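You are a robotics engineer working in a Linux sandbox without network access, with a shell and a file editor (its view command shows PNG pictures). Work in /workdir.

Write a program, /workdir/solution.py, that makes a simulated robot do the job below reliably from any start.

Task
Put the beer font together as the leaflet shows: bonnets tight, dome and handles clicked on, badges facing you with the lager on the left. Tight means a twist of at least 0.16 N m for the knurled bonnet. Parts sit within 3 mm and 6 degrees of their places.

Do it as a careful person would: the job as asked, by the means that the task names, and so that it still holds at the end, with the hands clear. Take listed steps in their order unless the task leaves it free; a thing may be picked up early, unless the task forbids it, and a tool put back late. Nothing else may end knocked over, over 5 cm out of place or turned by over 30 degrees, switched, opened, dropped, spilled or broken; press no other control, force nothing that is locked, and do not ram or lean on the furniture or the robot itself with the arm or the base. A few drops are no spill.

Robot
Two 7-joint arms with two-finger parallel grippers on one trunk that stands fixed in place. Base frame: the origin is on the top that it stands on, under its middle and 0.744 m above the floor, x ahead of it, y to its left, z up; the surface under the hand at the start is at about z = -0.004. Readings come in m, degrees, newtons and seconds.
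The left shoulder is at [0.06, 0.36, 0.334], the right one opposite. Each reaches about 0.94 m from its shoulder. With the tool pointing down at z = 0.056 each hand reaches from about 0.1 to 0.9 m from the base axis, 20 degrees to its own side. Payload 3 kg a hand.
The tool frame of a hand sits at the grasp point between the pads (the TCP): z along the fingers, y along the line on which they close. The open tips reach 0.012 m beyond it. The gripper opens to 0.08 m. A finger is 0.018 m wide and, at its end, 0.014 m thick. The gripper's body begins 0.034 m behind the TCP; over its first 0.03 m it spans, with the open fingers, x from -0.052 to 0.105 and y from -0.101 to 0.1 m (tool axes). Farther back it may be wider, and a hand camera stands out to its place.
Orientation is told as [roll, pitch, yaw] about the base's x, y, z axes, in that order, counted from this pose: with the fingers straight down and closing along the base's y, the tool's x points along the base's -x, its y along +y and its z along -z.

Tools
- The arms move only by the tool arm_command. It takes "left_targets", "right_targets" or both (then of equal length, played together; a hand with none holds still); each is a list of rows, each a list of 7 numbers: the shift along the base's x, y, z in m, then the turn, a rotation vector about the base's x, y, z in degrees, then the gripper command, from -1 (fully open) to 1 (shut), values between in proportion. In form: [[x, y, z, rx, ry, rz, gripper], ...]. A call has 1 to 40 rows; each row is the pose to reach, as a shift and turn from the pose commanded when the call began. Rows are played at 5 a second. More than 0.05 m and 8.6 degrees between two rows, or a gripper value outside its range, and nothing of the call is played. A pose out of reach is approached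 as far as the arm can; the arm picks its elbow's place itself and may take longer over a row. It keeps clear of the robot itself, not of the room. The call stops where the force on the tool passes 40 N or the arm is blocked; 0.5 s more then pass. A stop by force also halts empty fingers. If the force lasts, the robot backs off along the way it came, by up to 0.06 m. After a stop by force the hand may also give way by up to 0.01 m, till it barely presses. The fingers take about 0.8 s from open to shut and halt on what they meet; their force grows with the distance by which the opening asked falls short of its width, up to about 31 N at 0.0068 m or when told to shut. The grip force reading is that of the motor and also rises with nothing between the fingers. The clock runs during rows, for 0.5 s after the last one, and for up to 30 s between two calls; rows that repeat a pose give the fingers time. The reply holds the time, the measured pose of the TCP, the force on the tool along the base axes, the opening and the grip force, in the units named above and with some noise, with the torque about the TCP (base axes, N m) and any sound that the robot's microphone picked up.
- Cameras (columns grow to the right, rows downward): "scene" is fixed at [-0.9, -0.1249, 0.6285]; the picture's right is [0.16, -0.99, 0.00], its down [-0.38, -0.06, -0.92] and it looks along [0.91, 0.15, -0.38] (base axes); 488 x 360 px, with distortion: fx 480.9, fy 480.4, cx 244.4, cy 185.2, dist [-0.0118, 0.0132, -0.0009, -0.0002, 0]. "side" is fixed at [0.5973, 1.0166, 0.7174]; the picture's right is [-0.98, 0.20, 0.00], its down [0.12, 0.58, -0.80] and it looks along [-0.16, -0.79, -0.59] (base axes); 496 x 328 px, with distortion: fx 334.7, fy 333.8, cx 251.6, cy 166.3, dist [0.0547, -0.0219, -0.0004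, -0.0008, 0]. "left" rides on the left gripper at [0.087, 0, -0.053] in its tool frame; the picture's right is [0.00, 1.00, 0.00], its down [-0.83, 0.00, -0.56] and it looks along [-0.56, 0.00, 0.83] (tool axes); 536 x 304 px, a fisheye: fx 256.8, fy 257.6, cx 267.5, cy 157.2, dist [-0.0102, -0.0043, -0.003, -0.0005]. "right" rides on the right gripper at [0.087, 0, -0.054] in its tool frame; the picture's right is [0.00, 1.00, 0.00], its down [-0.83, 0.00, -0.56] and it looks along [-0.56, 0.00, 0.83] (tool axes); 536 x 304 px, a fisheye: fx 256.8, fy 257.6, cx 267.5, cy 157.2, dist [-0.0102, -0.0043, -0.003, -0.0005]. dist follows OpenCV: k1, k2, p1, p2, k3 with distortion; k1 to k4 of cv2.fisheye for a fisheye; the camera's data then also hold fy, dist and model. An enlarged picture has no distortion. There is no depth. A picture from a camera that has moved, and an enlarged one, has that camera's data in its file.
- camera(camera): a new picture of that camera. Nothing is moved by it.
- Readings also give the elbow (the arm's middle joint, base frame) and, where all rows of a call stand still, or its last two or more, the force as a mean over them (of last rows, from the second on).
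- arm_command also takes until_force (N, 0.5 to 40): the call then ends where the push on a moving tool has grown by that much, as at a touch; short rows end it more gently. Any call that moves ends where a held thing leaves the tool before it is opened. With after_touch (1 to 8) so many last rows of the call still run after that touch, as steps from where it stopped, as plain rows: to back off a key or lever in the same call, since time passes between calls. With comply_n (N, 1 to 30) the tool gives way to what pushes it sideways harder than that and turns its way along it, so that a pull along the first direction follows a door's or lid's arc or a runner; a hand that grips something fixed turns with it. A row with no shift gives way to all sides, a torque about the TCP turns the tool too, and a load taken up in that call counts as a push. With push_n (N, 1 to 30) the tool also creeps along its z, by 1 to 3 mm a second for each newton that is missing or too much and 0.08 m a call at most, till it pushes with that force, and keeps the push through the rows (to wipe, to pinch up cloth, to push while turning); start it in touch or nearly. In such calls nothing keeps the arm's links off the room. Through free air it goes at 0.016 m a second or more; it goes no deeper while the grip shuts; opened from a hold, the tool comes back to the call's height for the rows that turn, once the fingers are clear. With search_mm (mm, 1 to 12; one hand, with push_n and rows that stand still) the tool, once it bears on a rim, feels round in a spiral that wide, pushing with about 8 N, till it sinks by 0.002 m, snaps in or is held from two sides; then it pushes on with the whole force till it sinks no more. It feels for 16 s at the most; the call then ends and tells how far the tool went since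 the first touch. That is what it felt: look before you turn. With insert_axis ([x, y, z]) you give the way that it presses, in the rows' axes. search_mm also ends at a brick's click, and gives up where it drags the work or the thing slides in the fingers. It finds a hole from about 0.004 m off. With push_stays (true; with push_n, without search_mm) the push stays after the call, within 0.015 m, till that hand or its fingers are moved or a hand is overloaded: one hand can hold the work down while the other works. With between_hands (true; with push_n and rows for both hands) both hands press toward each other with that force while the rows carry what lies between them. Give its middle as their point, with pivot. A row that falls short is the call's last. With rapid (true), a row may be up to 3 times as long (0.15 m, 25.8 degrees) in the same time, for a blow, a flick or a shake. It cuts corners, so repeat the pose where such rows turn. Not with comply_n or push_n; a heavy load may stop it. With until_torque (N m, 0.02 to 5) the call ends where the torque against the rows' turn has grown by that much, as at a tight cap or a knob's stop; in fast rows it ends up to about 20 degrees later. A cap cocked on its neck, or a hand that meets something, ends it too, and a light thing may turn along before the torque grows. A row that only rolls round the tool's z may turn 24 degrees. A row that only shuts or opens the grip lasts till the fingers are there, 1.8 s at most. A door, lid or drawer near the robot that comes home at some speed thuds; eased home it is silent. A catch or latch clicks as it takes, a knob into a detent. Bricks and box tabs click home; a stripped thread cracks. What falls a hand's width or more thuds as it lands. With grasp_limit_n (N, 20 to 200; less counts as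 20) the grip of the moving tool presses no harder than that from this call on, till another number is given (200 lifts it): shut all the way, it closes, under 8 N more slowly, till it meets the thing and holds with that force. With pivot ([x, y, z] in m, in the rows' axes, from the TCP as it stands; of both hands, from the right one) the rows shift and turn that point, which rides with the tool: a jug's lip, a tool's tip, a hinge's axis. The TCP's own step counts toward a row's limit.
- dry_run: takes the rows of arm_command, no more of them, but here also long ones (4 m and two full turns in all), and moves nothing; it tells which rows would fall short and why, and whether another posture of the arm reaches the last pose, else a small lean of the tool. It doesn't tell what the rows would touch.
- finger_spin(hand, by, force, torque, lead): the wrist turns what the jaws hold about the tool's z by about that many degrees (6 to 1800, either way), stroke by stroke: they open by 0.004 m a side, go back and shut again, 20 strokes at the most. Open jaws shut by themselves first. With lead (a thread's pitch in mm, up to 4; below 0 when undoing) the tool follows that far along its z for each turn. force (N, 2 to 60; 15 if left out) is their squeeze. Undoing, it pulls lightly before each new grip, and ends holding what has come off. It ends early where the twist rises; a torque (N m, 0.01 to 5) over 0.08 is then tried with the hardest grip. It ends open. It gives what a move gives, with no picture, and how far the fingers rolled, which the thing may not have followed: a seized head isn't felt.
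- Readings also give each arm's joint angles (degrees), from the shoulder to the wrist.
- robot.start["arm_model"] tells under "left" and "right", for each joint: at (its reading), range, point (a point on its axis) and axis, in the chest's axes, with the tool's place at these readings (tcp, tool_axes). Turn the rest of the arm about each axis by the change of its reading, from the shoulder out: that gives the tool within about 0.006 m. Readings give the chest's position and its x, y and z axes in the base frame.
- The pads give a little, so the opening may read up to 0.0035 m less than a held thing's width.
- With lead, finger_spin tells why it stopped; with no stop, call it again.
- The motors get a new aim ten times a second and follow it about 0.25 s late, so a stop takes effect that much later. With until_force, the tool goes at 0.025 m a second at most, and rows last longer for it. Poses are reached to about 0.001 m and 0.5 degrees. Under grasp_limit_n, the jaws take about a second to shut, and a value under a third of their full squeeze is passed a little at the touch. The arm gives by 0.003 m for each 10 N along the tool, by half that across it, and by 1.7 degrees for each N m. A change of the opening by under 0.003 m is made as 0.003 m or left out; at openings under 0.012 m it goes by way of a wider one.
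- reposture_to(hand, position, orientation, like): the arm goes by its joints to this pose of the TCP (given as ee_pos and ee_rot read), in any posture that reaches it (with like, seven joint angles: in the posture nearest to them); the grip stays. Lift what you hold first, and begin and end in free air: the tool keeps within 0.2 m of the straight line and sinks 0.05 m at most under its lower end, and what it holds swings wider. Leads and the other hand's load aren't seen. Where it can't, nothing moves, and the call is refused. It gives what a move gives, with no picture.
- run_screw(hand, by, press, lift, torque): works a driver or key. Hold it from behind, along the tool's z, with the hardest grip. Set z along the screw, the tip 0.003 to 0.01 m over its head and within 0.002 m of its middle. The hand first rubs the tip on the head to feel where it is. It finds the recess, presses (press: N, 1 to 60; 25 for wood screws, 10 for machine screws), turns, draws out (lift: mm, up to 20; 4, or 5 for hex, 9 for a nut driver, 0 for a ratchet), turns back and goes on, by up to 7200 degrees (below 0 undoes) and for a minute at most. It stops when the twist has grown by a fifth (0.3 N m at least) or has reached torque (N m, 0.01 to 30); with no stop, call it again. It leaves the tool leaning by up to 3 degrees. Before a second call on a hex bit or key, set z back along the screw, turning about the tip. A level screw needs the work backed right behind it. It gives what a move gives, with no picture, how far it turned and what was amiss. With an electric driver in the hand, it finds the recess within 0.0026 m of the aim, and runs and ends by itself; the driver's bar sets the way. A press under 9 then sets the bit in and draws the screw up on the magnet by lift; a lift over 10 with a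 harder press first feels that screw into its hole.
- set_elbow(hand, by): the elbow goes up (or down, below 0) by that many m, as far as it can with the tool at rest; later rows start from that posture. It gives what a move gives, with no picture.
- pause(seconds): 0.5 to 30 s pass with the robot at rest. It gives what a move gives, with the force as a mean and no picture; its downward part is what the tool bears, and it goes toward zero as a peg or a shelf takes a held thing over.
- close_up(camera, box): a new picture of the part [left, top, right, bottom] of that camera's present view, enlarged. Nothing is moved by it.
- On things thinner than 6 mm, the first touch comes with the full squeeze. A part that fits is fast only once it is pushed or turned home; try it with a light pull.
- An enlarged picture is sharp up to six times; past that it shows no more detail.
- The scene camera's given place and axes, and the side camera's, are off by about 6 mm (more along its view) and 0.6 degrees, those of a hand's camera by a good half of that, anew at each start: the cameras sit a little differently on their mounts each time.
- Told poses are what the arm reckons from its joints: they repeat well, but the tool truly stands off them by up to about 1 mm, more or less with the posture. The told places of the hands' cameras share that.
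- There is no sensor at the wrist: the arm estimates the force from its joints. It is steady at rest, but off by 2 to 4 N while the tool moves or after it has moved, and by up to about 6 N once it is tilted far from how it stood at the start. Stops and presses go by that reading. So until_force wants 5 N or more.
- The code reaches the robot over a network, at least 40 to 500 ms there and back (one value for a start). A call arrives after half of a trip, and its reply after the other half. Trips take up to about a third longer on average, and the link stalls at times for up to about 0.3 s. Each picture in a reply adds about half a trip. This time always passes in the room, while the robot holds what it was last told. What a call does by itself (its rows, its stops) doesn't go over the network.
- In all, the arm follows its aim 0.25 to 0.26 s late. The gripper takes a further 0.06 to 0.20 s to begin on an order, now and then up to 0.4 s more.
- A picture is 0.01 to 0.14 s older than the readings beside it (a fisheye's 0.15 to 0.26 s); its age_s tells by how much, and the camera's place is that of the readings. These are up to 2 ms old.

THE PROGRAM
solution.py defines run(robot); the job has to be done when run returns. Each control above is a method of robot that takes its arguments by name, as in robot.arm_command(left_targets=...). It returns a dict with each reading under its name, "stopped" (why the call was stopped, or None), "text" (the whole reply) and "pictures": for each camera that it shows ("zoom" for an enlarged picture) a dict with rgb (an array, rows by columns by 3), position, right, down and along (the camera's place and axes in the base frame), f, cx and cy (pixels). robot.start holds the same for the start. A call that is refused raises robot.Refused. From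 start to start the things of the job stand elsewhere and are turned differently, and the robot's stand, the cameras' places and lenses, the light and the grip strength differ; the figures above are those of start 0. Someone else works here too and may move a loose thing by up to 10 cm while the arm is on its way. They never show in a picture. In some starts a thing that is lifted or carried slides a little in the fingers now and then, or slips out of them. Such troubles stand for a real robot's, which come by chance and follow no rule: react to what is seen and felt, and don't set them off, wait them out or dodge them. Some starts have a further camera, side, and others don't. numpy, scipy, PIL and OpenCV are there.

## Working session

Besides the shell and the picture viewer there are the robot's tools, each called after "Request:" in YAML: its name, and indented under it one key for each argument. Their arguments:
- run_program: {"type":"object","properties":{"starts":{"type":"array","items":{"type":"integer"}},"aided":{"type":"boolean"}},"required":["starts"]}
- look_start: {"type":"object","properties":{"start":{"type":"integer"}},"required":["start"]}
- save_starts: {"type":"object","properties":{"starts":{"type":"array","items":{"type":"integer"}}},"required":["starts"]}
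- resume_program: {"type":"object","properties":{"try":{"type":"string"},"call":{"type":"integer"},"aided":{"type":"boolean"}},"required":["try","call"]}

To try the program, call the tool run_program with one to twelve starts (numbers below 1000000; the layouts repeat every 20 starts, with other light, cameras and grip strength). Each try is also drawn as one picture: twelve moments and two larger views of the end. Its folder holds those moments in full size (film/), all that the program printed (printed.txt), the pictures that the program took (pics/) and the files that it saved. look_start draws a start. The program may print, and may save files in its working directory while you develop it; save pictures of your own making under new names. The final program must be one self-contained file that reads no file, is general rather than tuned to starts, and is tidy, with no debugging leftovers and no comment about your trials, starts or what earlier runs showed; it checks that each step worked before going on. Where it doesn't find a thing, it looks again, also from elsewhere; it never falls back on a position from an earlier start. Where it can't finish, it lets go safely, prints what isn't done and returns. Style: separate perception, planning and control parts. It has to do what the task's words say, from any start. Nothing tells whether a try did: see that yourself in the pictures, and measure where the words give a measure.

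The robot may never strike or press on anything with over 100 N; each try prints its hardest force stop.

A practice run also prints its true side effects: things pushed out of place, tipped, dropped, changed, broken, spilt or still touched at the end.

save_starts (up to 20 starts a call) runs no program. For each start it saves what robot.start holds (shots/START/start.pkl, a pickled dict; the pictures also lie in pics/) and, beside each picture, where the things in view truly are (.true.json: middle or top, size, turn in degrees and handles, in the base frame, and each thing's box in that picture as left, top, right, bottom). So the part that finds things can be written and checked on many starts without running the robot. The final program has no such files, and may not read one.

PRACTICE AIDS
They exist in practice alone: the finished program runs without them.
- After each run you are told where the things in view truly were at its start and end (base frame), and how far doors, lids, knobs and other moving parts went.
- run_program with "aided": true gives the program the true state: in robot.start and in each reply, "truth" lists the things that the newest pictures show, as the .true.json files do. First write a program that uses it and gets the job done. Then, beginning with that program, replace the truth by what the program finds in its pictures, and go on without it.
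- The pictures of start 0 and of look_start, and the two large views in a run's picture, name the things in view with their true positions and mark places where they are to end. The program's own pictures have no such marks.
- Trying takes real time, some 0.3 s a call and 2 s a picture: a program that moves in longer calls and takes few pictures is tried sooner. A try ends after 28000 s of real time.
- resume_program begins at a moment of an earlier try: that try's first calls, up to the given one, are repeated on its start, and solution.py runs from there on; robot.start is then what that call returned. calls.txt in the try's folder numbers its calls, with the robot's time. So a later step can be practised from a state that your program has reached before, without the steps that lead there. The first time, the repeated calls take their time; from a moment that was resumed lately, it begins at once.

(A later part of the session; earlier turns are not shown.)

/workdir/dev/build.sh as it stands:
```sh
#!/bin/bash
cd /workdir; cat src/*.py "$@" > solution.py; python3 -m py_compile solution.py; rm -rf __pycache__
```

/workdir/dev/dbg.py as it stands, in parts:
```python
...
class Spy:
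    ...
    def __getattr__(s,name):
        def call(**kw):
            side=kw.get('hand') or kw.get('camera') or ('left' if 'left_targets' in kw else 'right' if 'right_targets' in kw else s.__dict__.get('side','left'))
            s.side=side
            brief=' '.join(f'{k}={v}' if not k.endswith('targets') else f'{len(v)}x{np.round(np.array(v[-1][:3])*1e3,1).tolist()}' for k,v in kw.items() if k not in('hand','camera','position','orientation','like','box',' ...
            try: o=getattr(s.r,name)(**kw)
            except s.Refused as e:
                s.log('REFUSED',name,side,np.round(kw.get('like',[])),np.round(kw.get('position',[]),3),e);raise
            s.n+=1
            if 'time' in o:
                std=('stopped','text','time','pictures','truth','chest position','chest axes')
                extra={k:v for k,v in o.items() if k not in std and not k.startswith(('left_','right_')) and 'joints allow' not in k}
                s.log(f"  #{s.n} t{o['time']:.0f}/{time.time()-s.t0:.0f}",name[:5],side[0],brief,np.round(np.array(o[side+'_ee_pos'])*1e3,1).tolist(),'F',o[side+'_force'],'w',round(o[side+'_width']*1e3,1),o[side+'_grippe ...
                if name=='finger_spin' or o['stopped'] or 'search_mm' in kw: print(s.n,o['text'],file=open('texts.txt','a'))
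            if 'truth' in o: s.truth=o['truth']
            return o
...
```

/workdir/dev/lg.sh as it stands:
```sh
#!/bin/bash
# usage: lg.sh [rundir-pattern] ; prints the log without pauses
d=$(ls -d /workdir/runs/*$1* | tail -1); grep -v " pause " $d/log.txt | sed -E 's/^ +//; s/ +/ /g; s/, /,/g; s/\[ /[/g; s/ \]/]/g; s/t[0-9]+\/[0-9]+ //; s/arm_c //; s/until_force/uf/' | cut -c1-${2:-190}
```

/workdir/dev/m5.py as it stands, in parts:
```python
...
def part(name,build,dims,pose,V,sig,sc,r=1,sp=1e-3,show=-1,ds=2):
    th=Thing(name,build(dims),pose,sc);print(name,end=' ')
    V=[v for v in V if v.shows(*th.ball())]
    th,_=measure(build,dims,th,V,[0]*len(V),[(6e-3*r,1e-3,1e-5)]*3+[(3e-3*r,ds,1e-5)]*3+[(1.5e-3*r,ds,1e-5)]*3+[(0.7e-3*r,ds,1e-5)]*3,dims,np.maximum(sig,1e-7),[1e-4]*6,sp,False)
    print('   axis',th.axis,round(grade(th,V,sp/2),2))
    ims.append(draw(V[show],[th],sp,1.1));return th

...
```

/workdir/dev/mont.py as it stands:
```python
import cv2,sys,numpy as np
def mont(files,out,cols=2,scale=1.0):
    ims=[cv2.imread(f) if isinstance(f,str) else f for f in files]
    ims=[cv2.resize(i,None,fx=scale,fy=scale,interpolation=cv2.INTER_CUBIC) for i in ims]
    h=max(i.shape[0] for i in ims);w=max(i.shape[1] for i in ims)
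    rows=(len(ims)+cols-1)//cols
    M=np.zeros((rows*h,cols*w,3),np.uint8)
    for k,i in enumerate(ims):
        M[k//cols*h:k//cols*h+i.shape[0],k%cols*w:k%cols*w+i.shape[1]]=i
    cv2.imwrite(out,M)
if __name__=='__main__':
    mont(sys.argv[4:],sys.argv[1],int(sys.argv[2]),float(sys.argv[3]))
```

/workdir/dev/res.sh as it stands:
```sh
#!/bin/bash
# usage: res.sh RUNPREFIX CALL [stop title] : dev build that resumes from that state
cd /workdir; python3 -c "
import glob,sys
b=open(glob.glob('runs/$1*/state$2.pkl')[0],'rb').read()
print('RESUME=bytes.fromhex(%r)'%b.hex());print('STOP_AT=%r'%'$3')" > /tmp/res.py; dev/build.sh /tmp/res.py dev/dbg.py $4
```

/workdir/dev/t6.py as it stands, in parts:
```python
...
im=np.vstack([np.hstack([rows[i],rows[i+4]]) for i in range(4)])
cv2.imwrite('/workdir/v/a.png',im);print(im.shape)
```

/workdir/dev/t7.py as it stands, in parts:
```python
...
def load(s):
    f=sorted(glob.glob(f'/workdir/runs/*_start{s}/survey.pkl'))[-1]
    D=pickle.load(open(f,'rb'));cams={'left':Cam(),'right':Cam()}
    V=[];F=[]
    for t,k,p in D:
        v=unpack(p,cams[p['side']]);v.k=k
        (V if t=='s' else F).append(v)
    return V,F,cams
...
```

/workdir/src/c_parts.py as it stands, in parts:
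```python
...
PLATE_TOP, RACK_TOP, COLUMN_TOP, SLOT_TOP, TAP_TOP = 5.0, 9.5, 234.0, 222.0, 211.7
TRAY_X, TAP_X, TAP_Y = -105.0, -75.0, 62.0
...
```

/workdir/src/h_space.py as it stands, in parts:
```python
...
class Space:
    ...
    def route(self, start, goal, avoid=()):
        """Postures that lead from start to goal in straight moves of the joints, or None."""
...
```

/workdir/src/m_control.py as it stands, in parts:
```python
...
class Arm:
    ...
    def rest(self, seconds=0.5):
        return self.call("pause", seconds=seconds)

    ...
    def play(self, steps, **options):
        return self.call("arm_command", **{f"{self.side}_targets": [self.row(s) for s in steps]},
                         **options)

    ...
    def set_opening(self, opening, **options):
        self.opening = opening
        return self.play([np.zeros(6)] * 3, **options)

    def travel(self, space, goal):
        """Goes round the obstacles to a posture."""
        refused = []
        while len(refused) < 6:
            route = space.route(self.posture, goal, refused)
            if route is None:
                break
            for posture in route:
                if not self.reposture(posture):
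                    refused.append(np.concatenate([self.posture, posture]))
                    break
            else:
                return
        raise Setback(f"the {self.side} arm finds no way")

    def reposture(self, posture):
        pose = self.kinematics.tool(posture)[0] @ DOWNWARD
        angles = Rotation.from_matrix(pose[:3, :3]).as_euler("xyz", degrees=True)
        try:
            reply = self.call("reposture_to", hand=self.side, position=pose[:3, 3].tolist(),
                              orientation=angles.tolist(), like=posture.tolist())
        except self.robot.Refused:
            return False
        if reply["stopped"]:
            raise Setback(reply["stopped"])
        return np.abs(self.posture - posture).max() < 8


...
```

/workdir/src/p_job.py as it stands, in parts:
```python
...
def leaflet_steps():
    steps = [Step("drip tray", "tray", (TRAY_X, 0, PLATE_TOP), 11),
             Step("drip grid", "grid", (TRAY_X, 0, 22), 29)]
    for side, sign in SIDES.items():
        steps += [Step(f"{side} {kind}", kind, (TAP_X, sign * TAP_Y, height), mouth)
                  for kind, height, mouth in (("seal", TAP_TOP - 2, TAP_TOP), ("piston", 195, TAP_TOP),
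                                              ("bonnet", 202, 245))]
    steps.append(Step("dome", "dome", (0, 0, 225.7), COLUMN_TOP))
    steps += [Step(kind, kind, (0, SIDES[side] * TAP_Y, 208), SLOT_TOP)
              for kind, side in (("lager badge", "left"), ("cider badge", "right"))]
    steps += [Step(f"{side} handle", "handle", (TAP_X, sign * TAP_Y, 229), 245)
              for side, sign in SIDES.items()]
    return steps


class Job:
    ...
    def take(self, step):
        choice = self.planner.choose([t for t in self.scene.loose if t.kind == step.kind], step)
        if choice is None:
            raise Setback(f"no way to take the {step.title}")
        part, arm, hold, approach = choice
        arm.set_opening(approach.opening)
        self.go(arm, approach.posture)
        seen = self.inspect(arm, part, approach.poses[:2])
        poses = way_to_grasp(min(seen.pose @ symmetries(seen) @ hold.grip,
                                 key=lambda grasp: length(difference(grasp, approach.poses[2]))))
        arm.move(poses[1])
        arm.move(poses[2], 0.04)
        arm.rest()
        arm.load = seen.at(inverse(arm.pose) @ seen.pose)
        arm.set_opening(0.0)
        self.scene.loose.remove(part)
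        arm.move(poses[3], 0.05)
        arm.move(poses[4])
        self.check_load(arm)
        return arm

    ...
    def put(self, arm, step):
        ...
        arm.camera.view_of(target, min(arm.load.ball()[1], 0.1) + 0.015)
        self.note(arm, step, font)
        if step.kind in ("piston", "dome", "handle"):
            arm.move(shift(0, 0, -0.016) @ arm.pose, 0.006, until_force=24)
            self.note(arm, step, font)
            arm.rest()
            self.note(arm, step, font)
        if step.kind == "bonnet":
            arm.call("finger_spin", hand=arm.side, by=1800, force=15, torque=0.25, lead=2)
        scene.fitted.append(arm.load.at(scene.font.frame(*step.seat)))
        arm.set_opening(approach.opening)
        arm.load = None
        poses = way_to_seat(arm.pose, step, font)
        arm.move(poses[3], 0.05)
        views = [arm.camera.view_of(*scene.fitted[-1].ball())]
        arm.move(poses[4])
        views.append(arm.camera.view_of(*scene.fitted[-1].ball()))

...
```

```bash
cd /workdir; dev/lg.sh | sed -n '/STEP/,$p' | grep -E "STEP|CHOOSE|FIT|NOTE|STOP|SETB|REFUS|SEEK|finge|uf=|3x\[0.0,0.0,0.0\]" | cut -c1-170; cat runs/012_start9/texts.txt | grep -v "^right_\|^chest\|elbow\|joint angles\|ee_rot" | tail -14 | cut -c1-400
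```

```text
STEP @66 drip tray
CHOOSE @66 drip tray ('right','tilt',0,0.0,0.21,0.017) 1s
#67 r 3x[0.0,0.0,0.0] [146.0,-848.2,467.9] F [0.2,-1.3,0.6] w 16.6 0.1 
FIT1 inspect tray tool-d [-2.06 -0.72 0.54] [0.55 0.01 0.] s1.000 g0.05>0.46 m0.46
#82 r 3x[0.0,0.0,0.0] [84.5,152.3,13.9] F [-0.2,-0.4,1.6] w 2.6 44.2 
FIT2 check_load tray tool-d [-0.01 -0.49 -0.55] [-0.18 -0.25 0.28] s1.001 g0.19>0.47 
FIT3 check_load tray tool-d [-0.06 0.02 -0.2] [-0.07 0.15 0.23] s1.000 g0.42>0.51 
FIT4 put font tool-d [-0.77 0.27 -0.35] [0. -0.01 0.] s1.000 g0.40>0.49 
#100 r 9x[0.1,0.6,-21.4] uf=7 [250.3,-31.7,22.3] F [-1.0,-0.2,-0.8] w 2.6 43.9 STOP stopped in row 5 (right hand): the force on the tool changed by as much as was asked; 
NOTE drip tray origin-seat [-0.28 0.33 2.35] tilt 0.2 F [-1.3 1. 0.6]
#103 r 3x[0.0,0.0,0.0] [250.5,-32.1,22.3] F [-1.2,0.1,0.7] w 18.5 0.2 
STEP @109 drip grid
CHOOSE @109 drip grid ('right','tilt',40,1.6,0.48,0.029) 3s
#110 r 3x[0.0,0.0,0.0] [210.1,-34.5,87.5] F [0.4,-1.0,-0.6] w 28.6 0.1 
FIT5 inspect grid tool-d [0.11 0.52 -0.51] [0.17 0.21 0.24] s1.000 g0.53>0.68 m0.47
#122 r 3x[0.0,0.0,0.0] [114.3,-195.8,15.2] F [-0.9,-1.4,-0.5] w 13.8 43.9 
FIT6 check_load grid tool-d [0.24 -0.32 -0.55] [-0.14 -0.06 0.03] s1.003 g0.41>0.67 
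FIT7 check_load grid tool-d [0.24 -0.04 -0.36] [-0.03 0. 0.04] s1.002 g0.45>0.58 
FIT8 put font tool-d [-0.51 -0.4 -0.35] [-0.01 -0. -0.02] s1.000 g0.71>0.80 
#138 r 10x[-0.5,-0.1,-22.2] uf=7 [286.8,-28.1,36.5] F [1.0,0.5,-0.6] w 13.8 44.0 STOP stopped in row 7 (right hand): the force on the tool changed by as much as was asked
NOTE drip grid origin-seat [-0.31 0.27 0.95] tilt 0.2 F [1.2 0.5 -0.6]
#141 r 3x[0.0,0.0,0.0] [286.9,-28.6,36.4] F [0.6,-0.1,0.1] w 29.6 0.0 
STEP @147 left seal
CHOOSE @147 left seal ('right','tilt',0,0.0,0.09,0.028) 2s
#148 r 3x[0.0,0.0,0.0] [224.4,-32.9,93.3] F [1.3,1.0,-1.1] w 29.6 0.0 
FIT9 inspect seal tool-d [0.47 -0.09 -0.85] [-0.57 0.08 0.92] s1.000 g0.64>0.73 m0.73
#160 r 3x[0.0,0.0,0.0] [179.3,19.6,10.0] F [0.3,-0.7,-0.3] w 8.1 44.2 
FIT10 check_load seal tool-d [0.05 0.42 0.01] [0.05 -0.27 0.] s1.000 g0.41>0.42 
FIT11 check_load seal tool-d [0.11 0.37 0.25] [-0.29 -0.02 0.] s1.000 g0.28>0.30 
FIT12 put font tool-d [-0.97 0.51 -0.37] [-0. 0.01 -0.] s1.000 g0.11>0.41 
#176 r 4x[0.2,-0.3,-6.8] uf=6 [316.2,32.2,206.3] F [-0.5,-1.0,1.7] w 8.1 43.4 
NOTE left seal origin-seat [-0.21 -0.08 -0.46] tilt 0.2 F [-0.5 -0.7 1.7]
#179 r 3x[0.0,0.0,0.0] [316.7,32.3,206.4] F [2.1,-0.4,3.5] w 23.9 0.1 
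STEP @185 left piston
CHOOSE @185 left piston ('right','tilt',0,0.0,0.43,0.025) 1s
#186 r 3x[0.0,0.0,0.0] [316.9,32.3,281.5] F [0.3,-1.2,-1.3] w 24.2 0.1 
FIT13 inspect piston tool-d [-0.52 0.25 -0.98] [-0.23 -0.28 -0.09] s1.000 g0.47>0.63 m0.53
#198 r 3x[0.0,0.0,0.0] [516.5,-124.9,39.5] F [0.4,-1.3,1.0] w 9.9 43.8 
FIT14 check_load piston tool-d [0.62 -0.28 -0.54] [0.19 -1.56 0.01] s1.002 g0.40>0.46 
FIT15 check_load piston tool-d [0.23 0.35 -0.48] [-0.13 -0.32 -0.] s1.002 g0.43>0.56 
FIT16 put font tool-d [0.48 -0.17 -0.77] [-0.01 -0.04 -0.01] s1.000 g0.63>0.67 
#214 r 14x[-0.4,-0.9,-32.2] uf=7 [316.6,31.2,221.4] F [-2.7,1.0,3.7] w 9.9 44.1 STOP stopped in row 12 (right hand): the force on the tool changed by as much as was asked
NOTE left piston origin-seat [-0.6 1.03 0.61] tilt 0.2 F [-2.6 2.8 1.5]
#217 r 14x[0.0,0.0,-16.0] uf=24 [316.8,31.0,218.8] F [-3.5,1.0,2.9] w 10.1 43.9 STOP stopped in row 8 (right hand): the force on the tool changed by as much as was asked;
NOTE left piston origin-seat [-0.5 1.13 -2.16] tilt 0.2 F [-3.5 1. 2.9]
NOTE left piston origin-seat [-0.5 1.13 -1.84] tilt 0.2 F [-2.7 2.1 3.]
#219 r 3x[0.0,0.0,0.0] [317.5,30.3,218.5] F [-0.4,-0.1,1.2] w 26.0 0.1 
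STEP @225 left bonnet
CHOOSE @225 left bonnet ('left','tilt',0,0.0,0.07,0.046) 1s
#226 l 3x[0.0,0.0,0.0] [146.4,847.5,468.0] F [0.5,0.0,-0.7] w 46.0 0.0 
FIT17 inspect bonnet tool-d [-0.9 0.63 0.86] [0.25 1.44 2.14] s1.000 g0.42>0.77 m0.71
#240 l 3x[0.0,0.0,0.0] [397.3,177.1,9.4] F [2.5,1.9,0.3] w 30.7 44.6 
FIT18 check_load bonnet tool-d [-0.02 0.14 -0.4] [-1. -0.11 0.] s1.001 g0.49>0.53 
FIT19 check_load bonnet tool-d [0.32 0.36 0.33] [-0.47 0.1 -0.] s1.000 g0.37>0.66 
FIT20 put font tool-d [-1.49 0.62 0.07] [0.02 0.05 -0.03] s1.000 g0.12>0.53 
#256 l 24x[-0.2,-0.1,-56.1] uf=7 [315.0,32.8,204.8] F [0.2,0.2,2.5] w 30.7 43.9 STOP stopped in row 18 (left hand): the force on the tool changed by as much as was asked;
NOTE left bonnet origin-seat [0.05 -0.16 6.41] tilt 0.1 F [0.1 0.4 2.7]
#259 finge l by=1800 force=15 torque=0.25 lead=2 [315.6,31.4,200.8] F [-2.0,0.1,1.0] w 47.6 0.1 EXTRA {'fingers rolled': 930.0,'strokes': 6}
#260 l 3x[0.0,0.0,0.0] [315.6,31.4,200.8] F [-2.3,0.0,0.7] w 47.6 0.0 
STEP @266 right seal
CHOOSE @266 right seal ('left','tilt',0,0.0,0.07,0.028) 1s
#267 l 3x[0.0,0.0,0.0] [314.1,31.2,275.6] F [0.6,-0.6,-2.4] w 28.6 0.1 
FIT21 inspect seal tool-d [-0.99 -0.7 -0.05] [-0.35 -1.37 -0.89] s1.000 g0.16>0.77 m0.77
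#279 l 3x[0.0,0.0,0.0] [148.4,-35.1,9.3] F [0.5,0.7,3.1] w 8.3 44.5 
FIT22 check_load seal tool-d [-0.21 -0.44 0.06] [0.05 2.58 -0.] s1.000 g0.31>0.36 
REFUSED reposture_to left [10. -5. 59. 111. -0. 76. -126.] [0.25 -0.14 0.4] it found no way there; nothing moved
SETBACK the left arm finds no way
left_moment: [-0.17, 0.18, 0.16]
left_width: 0.0307
left_gripper_force: 43.9
left joints allow a turn about the tool's z of: [50.0, -320.0]
stopped in row 18 (left hand): the force on the tool changed by as much as was asked; the commanded pose now lies on the row's line, as far along as the tool got
259 time: 438.1
left_ee_pos: [0.3156, 0.0314, 0.2008]
left_force: [-2.0, 0.1, 1.0]
left_mean force: [-1.92, 0.67, 1.17]
left_moment: [0.11, -0.12, 0.15]
left_width: 0.0476
left_gripper_force: 0.1
fingers rolled: 930.0
strokes: 6
```

```bash
cd /workdir; sed -n '/^259/,$p' runs/012_start9/texts.txt | grep -v "^right_" | cut -c1-300; sed -n '/^100/,/^138/p' runs/012_start9/texts.txt | grep -v "^left_\|^chest" | cut -c1-300;  dev/lg.sh | tail -8; cat > dev/vw.py <<'E'
import sys,glob,pickle,cv2,numpy as np
from mont import mont
def views(run):
    import lib,__main__
    for k in dir(lib):
        if not hasattr(__main__,k): setattr(__main__,k,getattr(lib,k))
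    D={};f=open(sorted(glob.glob(f'/workdir/runs/*{run}*/views.pkl'))[-1],'rb')
    while True:
        try: n,j,p=pickle.load(f)
        except EOFError: return D
        D[n]=dict(p,jpg=j)
if __name__=='__main__':
    run,cols,size,*ns=sys.argv[1:];D=views(run);size=int(size);ims=[];d=sorted(glob.glob(f'/workdir/runs/*{run}*'))[-1]
    for a in ns:
        if a[0]=='f': L=[(a,cv2.imread(f'{d}/{a}.jpg'))];L=[(a,x) for x in np.array_split(L[0][1],max(1,round(L[0][1].shape[1]/L[0][1].shape[0])),1)]
        else:
            lo,hi=(a.split('-')*2)[:2];L=[(n,cv2.imdecode(D[n]['jpg'],1)[::-1,::-1,::-1]) for n in D if int(lo)<=n<=int(hi)]
        for n,im in L:
            k=size/max(im.shape[:2]);im=cv2.resize(im,None,fx=k,fy=k,interpolation=cv2.INTER_AREA);cv2.putText(im,str(n),(3,14),0,.5,(255,0,255),1);ims.append(im)
    mont(ims,'/workdir/v/a.png',int(cols))
E
cd dev; python3 vw.py 012_ 8 190 95-266
```

```text
259 time: 438.1
left_ee_pos: [0.3156, 0.0314, 0.2008]
left_ee_rot: [-1.5, -1.1, 73.9]
left_force: [-2.0, 0.1, 1.0]
left_mean force: [-1.92, 0.67, 1.17]
left_moment: [0.11, -0.12, 0.15]
left_width: 0.0476
left_gripper_force: 0.1
left_joint angles: [116.5, -23.0, -66.6, 150.4, -34.0, 43.9, -208.7]
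left_elbow: [0.1689, 0.41, 0.638]
chest position: [0.0001, 0.0001, 0.3341]
chest axes: [[1.0, 0.0, 0.0], [0.0, 1.0, 0.0], [0.0, 0.0, 1.0]]
fingers rolled: 930.0
strokes: 6
100 time: 161.6
right_ee_pos: [0.2503, -0.0317, 0.0223]
right_ee_rot: [0.0, 0.1, 94.4]
right_force: [-1.0, -0.2, -0.8]
right_moment: [0.02, -0.05, 0.08]
right_width: 0.0026
right_gripper_force: 43.9
right_joint angles: [83.6, 20.7, -14.5, 154.1, 40.4, 7.8, -64.6]
right_elbow: [0.1009, -0.1768, 0.6019]
right joints allow a turn about the tool's z of: [210.0, -220.0]
stopped in row 5 (right hand): the force on the tool changed by as much as was asked; the commanded pose now lies on the row's line, as far along as the tool got
138 time: 210.1
#286 repos l [323.9,-85.1,278.5] F [-0.2,1.7,0.4] w 8.1 44.2 [34,0,25,127,0,56,-186] 
#287 repos l [323.8,-85.1,278.3] F [0.0,1.3,0.2] w 8.1 43.0 [34,0,25,127,0,56,-186] 
#288 repos l [323.8,-85.1,278.3] F [0.0,1.5,0.4] w 8.1 43.9 [34,0,25,127,0,56,-186] 
#289 repos l [323.8,-85.1,278.3] F [0.0,1.5,0.0] w 8.1 43.6 [34,0,25,127,0,56,-186] 
#290 repos l [323.8,-85.1,278.3] F [-1.0,0.7,0.5] w 8.1 43.9 [34,0,25,127,0,56,-186] 
#291 repos l [323.8,-85.1,278.3] F [-1.0,0.8,0.4] w 8.1 43.8 [34,0,25,127,0,56,-186] 
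#292 repos l [323.8,-85.1,278.3] F [-0.8,0.7,0.5] w 8.1 44.3 [34,0,25,127,0,56,-186] 
SETBACK the left arm finds no way
```

View /workdir/v/a.png

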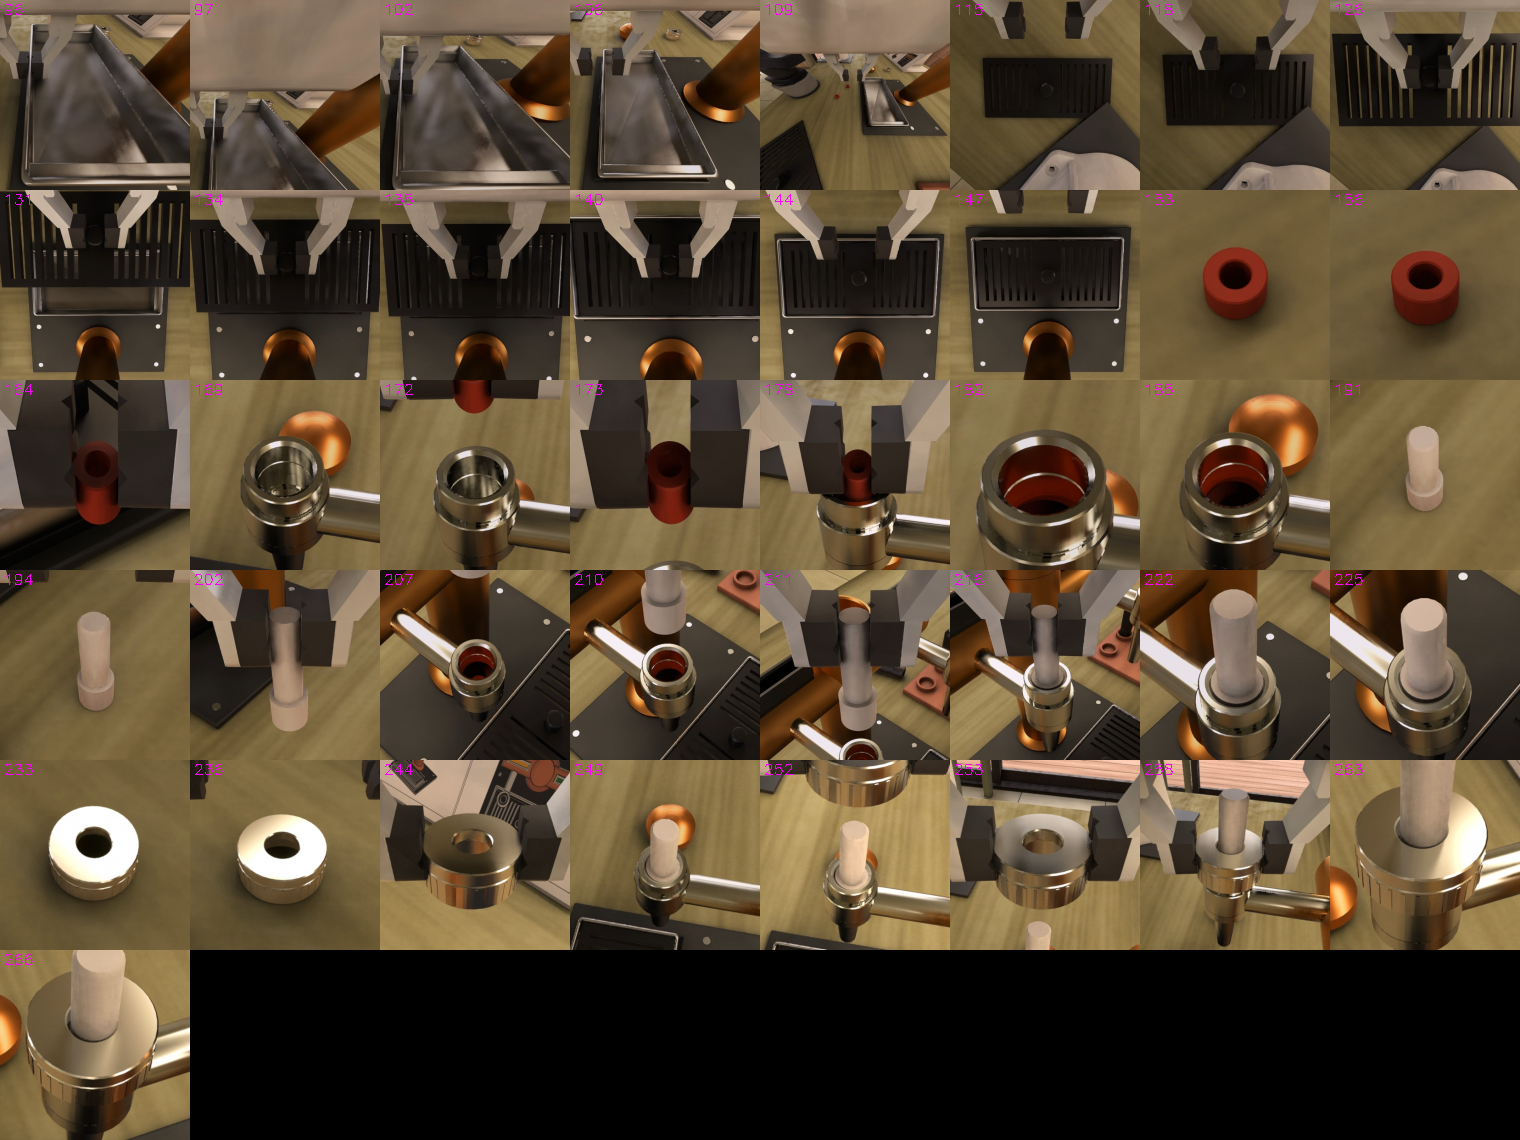

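```bash
cd /workdir; sed -n '/^259/,$p' runs/012_start9/texts.txt | grep "^right_" | cut -c1-100 | tr '\n' ';'; python3 - <<'E'
p='src/m_control.py';s=open(p).read()
s=s.replace('''                if not self.reposture(posture):
                    refused.append(np.concatenate([self.posture, posture]))
                    break
''','''                start = self.posture
                if not self.reposture(posture):
                    refused.append(np.concatenate([start, posture]))
                    break
                if posture is not route[-1] and np.abs(self.posture - posture).max() > 8:
                    refused.append(np.concatenate([self.posture, posture]))
                    break
''')
s=s.replace("        return np.abs(self.posture - posture).max() < 8\n","        return True\n")
open(p,'w').write(s)
p='src/p_job.py';s=open(p).read()
s=s.replace("        arm.set_opening(0.0)\n","        arm.set_opening(hold.width - 0.0025 if part.kind == \"seal\" else 0.0)\n")
s=s.replace("(TRAY_X, 0, PLATE_TOP), 11)","(TRAY_X, 0, 7), 11)").replace("(TRAY_X, 0, 22), 29)","(TRAY_X, 0, 23), 31)").replace('("piston", 195,','("piston", 194.5,').replace('("bonnet", 202, 245)','("bonnet", 203, 245)')
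s=s.replace('''torque=0.25, lead=2)
''','''torque=0.25, lead=2)
            arm.set_opening(0.0)
            arm.rest(1)
            arm.play([np.array([0,0,0,0,0,-0.02*k]) for k in range(1,21)], until_torque=0.22)
            arm.rest(1)
            arm.set_opening(approach.opening)
            arm.rest(1)
''')
open(p,'w').write(s)
p='dev/dbg.py';s=open(p).read()
s=s.replace("if name=='reposture_to' else ''","if name=='reposture_to' else '','LIKE '+str(np.round(kw['like'])) if 'like' in kw and np.abs(np.array(kw['like'])-o[side+'_joint angles']).max()>8 else '','M',o[side+'_moment'],'R',o[side+'_ee_rot']")
s=s.replace("'STOP '+o['stopped']","'STOP '+o['stopped'][11:].replace(' hand): the force on the tool changed by as much as was asked',' uf)').replace('; the commanded pose now lies on the row\\'s line, as far along as the tool got','')")
s=s.replace("            if 'truth' in o: s.truth=o['truth']","            if o.get('truth'): s.truth=o['truth'];print(s.n,o['truth'],file=open('truth.txt','a'))")
open(p,'w').write(s)
E
dev/res.sh 012_ 266
```

```text
right_ee_pos: [0.1469, -0.8477, 0.4677];right_ee_rot: [0.1, 0.2, -80.0];right_force: [0.1, -0.3, -0.1];right_mean force: [0.09, -0.35, -0.03];right_moment: [-0.06, 0.06, -0.03];right_width: 0.026;right_gripper_force: 0.0;right_joint angles: [-79.6, -11.9, -0.3, 111.8, 0.1, 80.3, 0.0];right_elbow: [0.0621, -0.376, 0.6602];
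```

Request:
resume_program:
  try: "012_start9"
  call: 266
  aided: true

```text
start 9: the program ran to its end; ended at 977 s after 334 calls; force stops 0; side effects: none; picture: runs/013_start9/film.png
truly, at the start (base frame, m): steel drip tray middle [0.086, 0.193, 0.006], turned -3.0 degrees; black drip grid middle [0.111, -0.199, 0.004], turned 139.0 degrees; red seat seal middle [0.148, -0.035, -0.001], turned 24.0 degrees; white piston middle [0.517, -0.125, 0.018], turned 33.0 degrees; yellow lager badge middle [0.356, -0.247, 0.031], turned -86.0 degrees; red seat seal middle [0.179, 0.02, -0.001], turned 49.0 degrees; white piston middle [0.329, -0.527, 0.018], turned -123.0 degrees; green cider badge middle [0.363, -0.341, 0.031], turned -86.0 degrees; knurled bonnet middle [0.521, 0.076, 0.002], turned 95.0 degrees; black tap handle middle [0.494, -0.197, 0.006], turned -81.0 degrees; knurled bonnet middle [0.397, 0.176, 0.002], turned -92.0 degrees; black tap handle middle [0.423, -0.261, 0.038], turned -86.0 degrees; copper dome cap middle [0.295, 0.166, 0.008], turned -128.0 degrees; font leaflet middle [0.565, 0.367, 0.118], turned -87.0 degrees
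truly, at the end (base frame, m): steel drip tray middle [0.291, -0.029, 0.012], turned -86.0 degrees; black drip grid middle [0.291, -0.028, 0.026], turned -86.0 degrees; white piston middle [0.316, 0.032, 0.202], turned -148.0 degrees; yellow lager badge middle [0.386, 0.037, 0.22], turned -86.0 degrees; red seat seal middle [0.315, 0.032, 0.174], turned 164.0 degrees; white piston middle [0.323, -0.084, 0.201], turned -23.0 degrees; green cider badge middle [0.394, -0.079, 0.22], turned -86.0 degrees; knurled bonnet middle [0.324, -0.084, 0.193], turned -73.0 degrees; black tap handle middle [0.323, -0.084, 0.242], turned 22.0 degrees; knurled bonnet middle [0.315, 0.032, 0.193], turned 119.0 degrees; black tap handle middle [0.317, 0.032, 0.242], turned -73.0 degrees; copper dome cap middle [0.39, -0.021, 0.221], turned 36.0 degrees
```

```bash
cd /workdir; dev/lg.sh "" 260| sed -n '/STEP/,$p' | grep -E "CHOOSE|FIT|NOTE|STOP|SETB|REFUS|SEEK|finge|uf=|LIKE|EXTRA|torque" | sed -E 's/ M \[[^]]*\] R \[[^]]*\]//' | cut -c1-200; grep -A7 finge runs/013_start9/log.txt | cut -c1-200; tail -1 runs/013_start9/truth.txt | cut -c1-900
```

```text
CHOOSE @1 right seal ('left','tilt',0,0.0,0.07,0.028) 1s
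FIT1 inspect seal tool-d [-0.56 -0.26 -0.61] [-0.62 -1.69 -1.43] s1.000 g0.20>0.79 m0.79
FIT2 check_load seal tool-d [-0.27 0.39 0.34] [-1.96 3.05 -0.03] s0.999 g0.40>0.45 
#21 repos l [324.0,-84.7,278.8] F [0.4,0.3,-0.2] w 12.7 4.6 [46,-2,13,129,5,52,-51] LIKE [60. -2. -2. 129. 4. 52. -50.] 
FIT3 check_load seal tool-d [-0.32 -0.16 0.09] [-1.01 0.01 0.06] s0.998 g0.52>0.57 
FIT4 put font tool-d [-0.6 -0.64 -0.16] [-0.01 -0.01 -0.] s1.000 g0.05>0.38 
#31 l 4x[-0.1,-0.2,-6.6] uf=6 [323.7,-84.6,208.0] F [-0.2,0.5,5.0] w 12.7 4.7 
NOTE right seal origin-seat [-0.07 -0.35 0.99] tilt 0.2 F [-0.4 0.3 5.2]
CHOOSE @40 right piston ('right','tilt',15,0.6,0.06,0.025) 1s
FIT5 inspect piston tool-d [0.42 -0.19 -0.35] [-0.58 0.15 -0.07] s1.000 g0.51>0.61 m0.56
FIT6 check_load piston tool-d [0.7 -0.01 -0.26] [-0.03 -0.87 -0.01] s1.003 g0.43>0.50 
FIT7 check_load piston tool-d [0.45 -0.05 -0.24] [0.12 0.08 0.03] s1.003 g0.46>0.47 
FIT8 put font tool-d [-0.57 0.41 -0.71] [0.02 0.01 0.02] s1.000 g0.27>0.55 
#69 r 15x[-0.6,-0.5,-35.7] uf=7 [321.9,-81.3,238.4] F [-0.3,0.0,1.4] w 9.9 44.2 STOP row 6 (right uf) EXTRA {'stopped in row 6 (right hand)': "the force on the tool changed by as much as was asked; th
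NOTE right piston origin-seat [0.14 -0.31 16.99] tilt 0.2 F [0. -0.6 0.6]
#72 r 14x[0.0,0.0,-16.0] uf=24 [322.5,-79.7,230.4] F [-1.2,-4.2,20.6] w 9.9 44.2 
NOTE right piston origin-seat [0.71 1.28 8.46] tilt 0.3 F [-1.2 -4.2 20.6]
NOTE right piston origin-seat [0.64 1.36 8.35] tilt 0.2 F [-1.3 -3.8 20.3]
CHOOSE @80 right bonnet ('left','tilt',0,0.0,0.68,0.046) 1s
FIT9 inspect bonnet tool-d [-0.78 0.55 0.42] [0.06 1.07 1.15] s1.000 g0.33>0.47 m0.45
FIT10 check_load bonnet tool-d [0.07 -0.18 0.18] [-0.07 -0.59 -0.] s0.999 g0.55>0.59 
#103 repos l [400.5,-28.9,345.3] F [1.4,0.0,0.9] w 30.7 44.3 [26,-1,26,116,-10,74,-47] LIKE [35. -1. 17. 116. -10. 74. -46.] 
#104 repos l [324.3,-84.7,309.6] F [2.5,1.0,0.4] w 30.7 43.1 [51,-4,8,126,1,58,13] LIKE [59. -3. 0. 126. -0. 58. 13.] 
FIT11 check_load bonnet tool-d [-0.23 0.09 -0.25] [-0.5 -0.1 -0.01] s1.000 g0.67>0.74 
FIT12 put font tool-d [0.1 -0.18 -0.84] [-0. -0.04 -0.01] s1.000 g0.52>0.55 
#114 l 24x[-0.2,0.1,-55.8] uf=7 [324.3,-84.5,208.9] F [-0.5,-1.0,0.0] w 30.7 43.6 STOP row 18 (left uf) EXTRA {'stopped in row 18 (left hand)': "the force on the tool changed by as much as was asked; 
NOTE right bonnet origin-seat [0.4 0.08 8.28] tilt 0.1 F [-0.6 -0.9 0.2]
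#117 finge l by=1800 force=15 torque=0.25 lead=2 [323.7,-84.3,203.5] F [0.1,-1.1,2.6] w 47.6 0.0 EXTRA {'fingers rolled': 1100.0,'strokes': 7}
#120 l 20x[0.0,0.0,0.0] until_torque=0.22 [323.6,-84.3,203.4] F [-0.6,0.3,2.2] w 30.4 43.8 
CHOOSE @130 dome ('right','tilt',0,0.0,0.15,0.063) 1s
FIT13 inspect dome tool-d [-0.32 -0.16 -0.89] [0.66 -0.89 0.29] s1.000 g0.29>0.74 m0.74
FIT14 check_load dome tool-d [0.06 -0.04 -0.61] [0.09 -0.51 -0.] s1.002 g0.40>0.45 
FIT15 check_load dome tool-d [0.43 0.31 -0.24] [-0.25 -0.71 -0.] s1.002 g0.30>0.41 
FIT16 put font tool-d [-0.75 0.27 -0.72] [0. 0.07 -0.02] s1.000 g0.26>0.50 
#162 r 10x[-0.6,0.8,-23.5] uf=7 [389.7,-20.0,229.9] F [-0.3,-0.6,1.8] w 47.8 44.2 STOP row 7 (right uf) EXTRA {'stopped in row 7 (right hand)': "the force on the tool changed by as much as was asked; 
NOTE dome origin-seat [-0.06 0.47 3.3] tilt 0.2 F [-0.2 -0.4 1.6]
#165 r 14x[0.0,0.0,-16.0] uf=24 [389.7,-20.5,228.4] F [0.1,-0.4,1.4] w 47.8 44.0 STOP row 11 (right uf) EXTRA {'heard': 'snap','stopped in row 11 (right hand)': "the force on the tool changed by as mu
NOTE dome origin-seat [-0.03 -0.04 1.7] tilt 0.1 F [0.1 -0.4 1.4]
NOTE dome origin-seat [-0.03 -0.04 1.7] tilt 0.1 F [0.2 -0.9 1.5]
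CHOOSE @173 lager badge ('left','tilt',0,0.0,0.42,0.021) 0s
FIT17 inspect lager badge tool-d [0.79 -0.26 -1.01] [-0.18 0. 0.09] s1.000 g0.58>0.67 m0.70
FIT18 check_load lager badge tool-d [-0.49 0.6 0.28] [-0.04 -0.11 0.9] s0.997 g0.09>0.55 
FIT19 check_load lager badge tool-d [-0.43 0.34 0.27] [-0.05 1.02 -0.74] s0.999 g0.55>0.66 
FIT20 put font tool-d [0.37 -0.16 -0.88] [0. -0.03 -0.01] s1.000 g0.39>0.50 
#205 l 12x[0.4,0.4,-28.6] uf=7 [385.5,37.9,239.5] F [-1.5,-1.6,0.9] w 7.5 44.0 STOP row 8 (left uf) EXTRA {'stopped in row 8 (left hand)': "the force on the tool changed by as much as was asked; the c
NOTE lager badge origin-seat [-0.12 0.25 2.79] tilt 0.2 F [-1.6 -1.3 0.7]
CHOOSE @214 cider badge ('left','tilt',0,0.0,0.57,0.021) 0s
FIT21 inspect cider badge tool-d [-1.4 -0.52 0.96] [-0.18 -0.22 0.09] s1.000 g0.42>0.60 m0.63
FIT22 check_load cider badge tool-d [-0.78 -0.17 -0.26] [0.21 1.04 0.32] s1.000 g0.39>0.49 
FIT23 check_load cider badge tool-d [0.59 0.2 -0.81] [-0.29 -0.58 -0.44] s1.004 g0.44>0.47 
FIT24 put font tool-d [-0.49 -0.42 -0.05] [-0.01 0. 0.] s1.000 g0.28>0.46 
#241 l 13x[0.0,-0.1,-29.3] uf=7 [394.2,-80.1,236.5] F [-0.9,0.8,1.1] w 7.5 43.9 STOP row 10 (left uf) EXTRA {'stopped in row 10 (left hand)': "the force on the tool changed by as much as was asked; th
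NOTE cider badge origin-seat [0.18 -0.19 1.59] tilt 0.1 F [-1.2 1.5 1.4]
CHOOSE @250 left handle ('right','tilt',0,0.0,0.08,0.036) 1s
#252 repos l [576.1,485.2,391.2] F [-0.6,1.0,0.5] w 23.4 0.1 [-7,-5,-6,116,0,69,-17] LIKE [-16. -5. 2. 116. 0. 69. -17.] 
FIT25 inspect handle tool-d [1.05 0.41 -1.76] [-0. 0.03 0.11] s1.000 g0.37>0.67 m0.40
FIT26 check_load handle tool-d [-0.08 -0.61 0.07] [-0.4 0.04 -0.] s1.000 g0.36>0.71 
FIT27 check_load handle tool-d [0.29 0.15 0.19] [0.01 -0.27 0.01] s1.000 g0.59>0.64 
FIT28 put font tool-d [-0.46 0.34 -0.34] [0. 0.01 0.01] s1.000 g0.34>0.54 
#281 r 13x[0.3,0.2,-30.8] uf=7 [316.8,32.6,265.2] F [-0.4,-0.2,2.0] w 24.2 44.3 STOP row 10 (right uf) EXTRA {'stopped in row 10 (right hand)': "the force on the tool changed by as much as was asked; 
NOTE left handle origin-seat [0.11 0.42 0.43] tilt 0.2 F [-0.4 -0.3 2.3]
#284 r 14x[0.0,0.0,-16.0] uf=24 [317.9,32.9,264.3] F [0.0,0.9,2.6] w 24.2 44.4 STOP row 14 (right uf) EXTRA {'heard': 'snap','stopped in row 14 (right hand)': "the force on the tool changed by as much
NOTE left handle origin-seat [1.42 1.25 -0.74] tilt 0.6 F [0. 0.9 2.6]
NOTE left handle origin-seat [1.3 1.15 -0.74] tilt 0.6 F [0.1 1.1 2.4]
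CHOOSE @292 right handle ('right','tilt',-60,2.15,0.09,0.036) 3s
FIT29 inspect handle tool-d [0.18 0.51 -0.28] [-0.04 -0.75 0.31] s1.000 g0.42>0.55 m0.55
FIT30 check_load handle tool-d [0.21 0.1 -0.07] [-0.04 0.13 0.07] s1.001 g0.78>0.83 
FIT31 check_load handle tool-d [0.01 -0.04 0.19] [-0.04 0.32 0.09] s1.000 g0.73>0.77 
FIT32 put font tool-d [0. 0. 0.] [0. 0. 0.] s1.000 g0.00>0.00 
#321 r 14x[0.2,0.3,-31.6] uf=7 [330.9,-84.1,255.4] F [-2.7,-1.9,1.6] w 21.3 43.6 STOP row 9 (right uf) EXTRA {'stopped in row 9 (right hand)': "the force on the tool changed by as much as was asked; t
NOTE right handle origin-seat [0.05 0.04 3.43] tilt 0.1 F [-2.5 -1.8 1.2]
#324 r 14x[0.0,0.0,-16.0] uf=24 [332.4,-83.1,250.3] F [-2.2,-2.3,4.1] w 21.3 44.1 STOP row 13 (right uf) EXTRA {'heard': 'snap','stopped in row 13 (right hand)': "the force on the tool changed by as m
NOTE right handle origin-seat [1.27 1. -1.98] tilt 0.4 F [-2.2 -2.3 4.1]
NOTE right handle origin-seat [0.91 0.9 -1.89] tilt 0.3 F [-1.3 -1.8 5.5]
  #117 t677/278 finge l by=1800 force=15 torque=0.25 lead=2 [323.7, -84.3, 203.5] F [0.1, -1.1, 2.6] w 47.6 0.0   M [0.08, -0.04, 0.02] R [-0.3, -0.8, 113.9]  EXTRA {'fingers rolled': 1100.0, 'strokes
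  #118 t679/281 arm_c l 3x[0.0, 0.0, 0.0] [323.7, -84.3, 203.5] F [0.2, -0.6, 3.0] w 30.4 44.2   M [0.03, -0.01, 0.01] R [-0.2, -0.9, 114.0]  
  #119 t680/285 pause l  [323.7, -84.3, 203.5] F [0.1, -0.9, 2.6] w 30.4 43.7   M [0.04, 0.0, 0.02] R [-0.2, -0.8, 114.0]  
  #120 t687/301 arm_c l 20x[0.0, 0.0, 0.0] until_torque=0.22 [323.6, -84.3, 203.4] F [-0.6, 0.3, 2.2] w 30.4 43.8   M [-0.13, -0.06, 0.04] R [-0.2, -0.9, 91.3]  
  #121 t688/305 pause l  [323.6, -84.3, 203.4] F [-0.8, 0.3, 2.2] w 30.4 44.1   M [-0.12, -0.1, 0.05] R [-0.2, -0.9, 91.3]  
  #122 t690/307 arm_c l 3x[0.0, 0.0, 0.0] [323.6, -84.3, 203.3] F [-0.6, 0.1, 1.9] w 46.3 0.1   M [-0.1, -0.06, -0.01] R [-0.2, -0.9, 91.3]  
  #123 t692/308 pause l  [323.6, -84.3, 203.3] F [-0.8, 0.5, 2.1] w 46.3 0.1   M [-0.14, -0.08, -0.01] R [-0.2, -0.9, 91.3]  
  #124 t693/309 arm_c l 3x[0.0, 0.0, 0.0] [323.6, -84.3, 203.3] F [-1.0, 0.5, 2.3] w 46.3 0.1   M [-0.14, -0.11, -0.01] R [-0.2, -0.9, 91.3]  
334 [{'name': 'steel drip tray', 'centre': [0.291, -0.029, 0.012], 'size': [0.169, 0.085, 0.023], 'yaw': -86.0, 'tilt': 0, 'foot_top_z': [0.0, 0.023]}, {'name': 'black drip grid', 'centre': [0.291, -0.028, 0.026], 'size': [0.162, 0.077, 0.019], 'yaw': -86.0, 'tilt': 0, 'foot_top_z': [0.016, 0.035]}, {'name': 'red seat seal', 'centre': [0.323, -0.084, 0.174], 'size': [0.015, 0.014, 0.008], 'yaw': 60.0, 'tilt': 0, 'foot_top_z': [0.169, 0.178]}, {'name': 'white piston', 'centre': [0.316, 0.032, 0.202], 'size': [0.015, 0.015, 0.047], 'yaw': -148.0, 'tilt': 2, 'foot_top_z': [0.178, 0.226]}, {'name': 'yellow lager badge', 'centre': [0.386, 0.037, 0.22], 'size': [0.049, 0.008, 0.054], 'yaw': -86.0, 'tilt': 0, 'foot_top_z': [0.193, 0.247]}, {'name': 'red seat seal', 'centre': [0.315, 0.032, 0.174], 'size': [0.015, 0.014, 0.008], 'yaw':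 164.0, 'tilt': 0, 'foot_top_z': [0.169, 0.178]}, {'name': 'w
```

View /workdir/runs/013_start9/film.png

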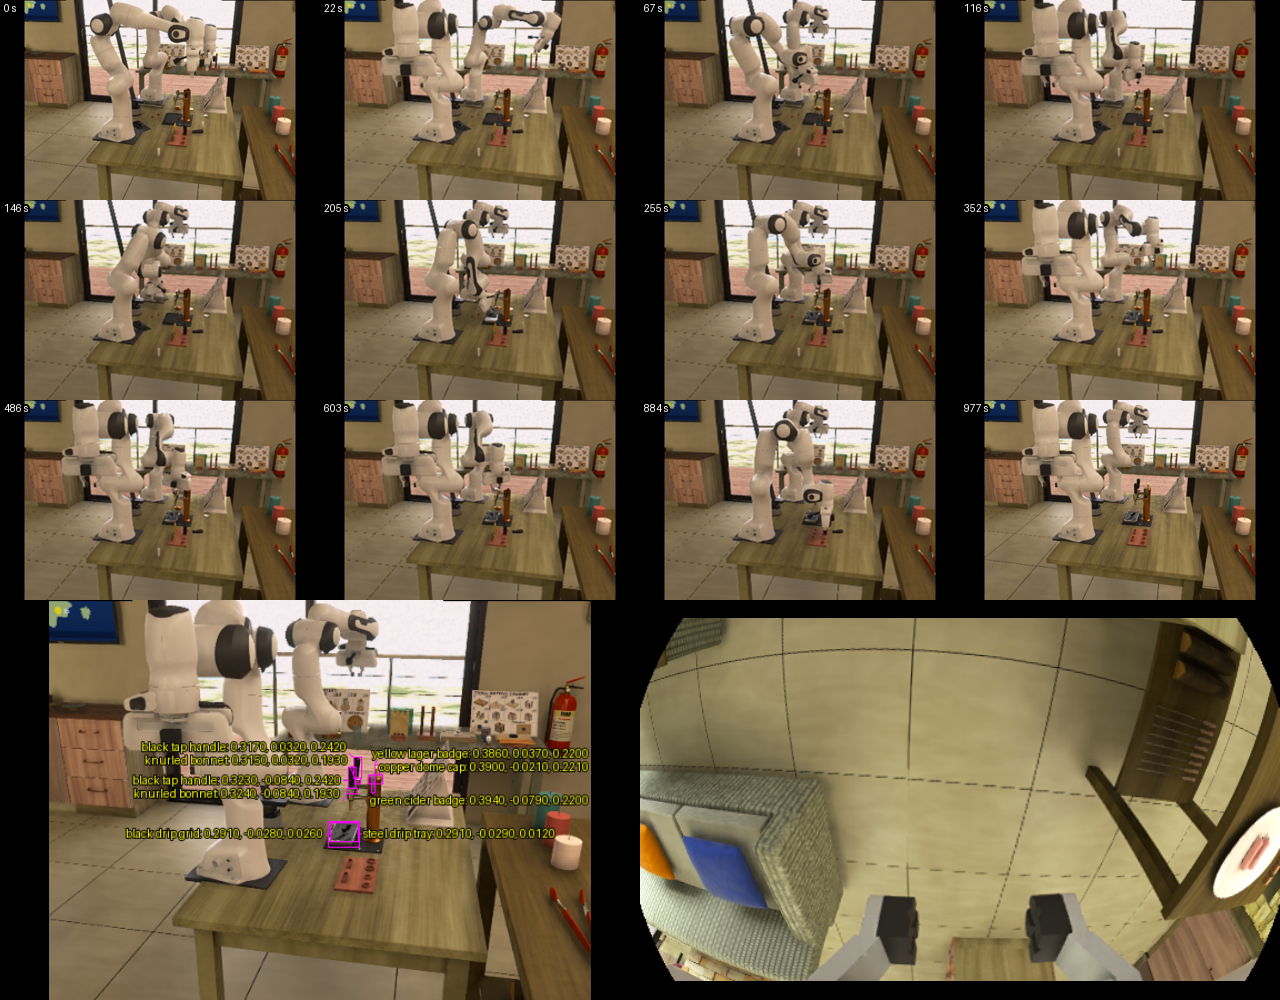

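```bash
cd /workdir; cat > dev/tr.py <<'E'
import sys,glob
d=sorted(glob.glob(f'/workdir/runs/*{sys.argv[1]}*'))[-1];lo,hi=map(int,sys.argv[3].split('-'));last=None
for l in open(d+'/truth.txt'):
    n,t=l.split(' ',1)
    if lo<=int(n)<=hi:
        r=[(x['name'].split()[-1],x['centre'],x['yaw'],x.get('tilt')) for x in eval(t) if any(k in x['name'] for k in sys.argv[2].split(',')) and x['centre'][2]>float((sys.argv+[.1])[4])]
        if r!=last: print(n,*r)
        last=r
E
python3 dev/tr.py 013_ bonnet 112-135; python3 dev/tr.py 013_ seal,piston 28-82 | sed -E "s/\('[a-z]+', \[0.31[56], 0.032[^)]*\)//g"; cd dev; python3 vw.py 013_ 8 190 17-40 60-80 116-130 310-332
```

```text
112 ('bonnet', [0.324, -0.085, 0.235], -39.0, 1) ('bonnet', [0.315, 0.032, 0.193], 119.0, 0)
113 ('bonnet', [0.324, -0.085, 0.236], -39.0, 1) ('bonnet', [0.315, 0.032, 0.193], 119.0, 0)
114 ('bonnet', [0.324, -0.084, 0.2], -39.0, 0) ('bonnet', [0.315, 0.032, 0.193], 119.0, 0)
117 ('bonnet', [0.324, -0.084, 0.194], -50.0, 0) ('bonnet', [0.315, 0.032, 0.193], 119.0, 0)
120 ('bonnet', [0.324, -0.084, 0.193], -73.0, 0) ('bonnet', [0.315, 0.032, 0.193], 119.0, 0)
28 ('seal', [0.324, -0.085, 0.228], 96.0, 3)  
29 ('seal', [0.323, -0.084, 0.201], 97.0, 3)  
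31 ('seal', [0.323, -0.085, 0.197], 96.0, 4)  
34 ('seal', [0.323, -0.085, 0.197], 96.0, 6)  
59 ('seal', [0.323, -0.085, 0.197], 96.0, 6)   ('piston', [0.324, -0.084, 0.285], 21.0, 1)
63 ('seal', [0.323, -0.085, 0.197], 96.0, 6)   ('piston', [0.324, -0.085, 0.245], 21.0, 1)
64 ('seal', [0.323, -0.085, 0.197], 96.0, 6)   ('piston', [0.324, -0.084, 0.245], 21.0, 1)
67 ('seal', [0.323, -0.084, 0.196], 97.0, 1)   ('piston', [0.324, -0.083, 0.223], 21.0, 1)
69 ('seal', [0.323, -0.084, 0.188], 97.0, 1)   ('piston', [0.323, -0.084, 0.216], 21.0, 1)
72 ('seal', [0.324, -0.084, 0.18], 96.0, 3)   ('piston', [0.324, -0.083, 0.208], 20.0, 3)
74 ('seal', [0.324, -0.084, 0.18], 96.0, 3)   ('piston', [0.323, -0.083, 0.208], 20.0, 3)
```

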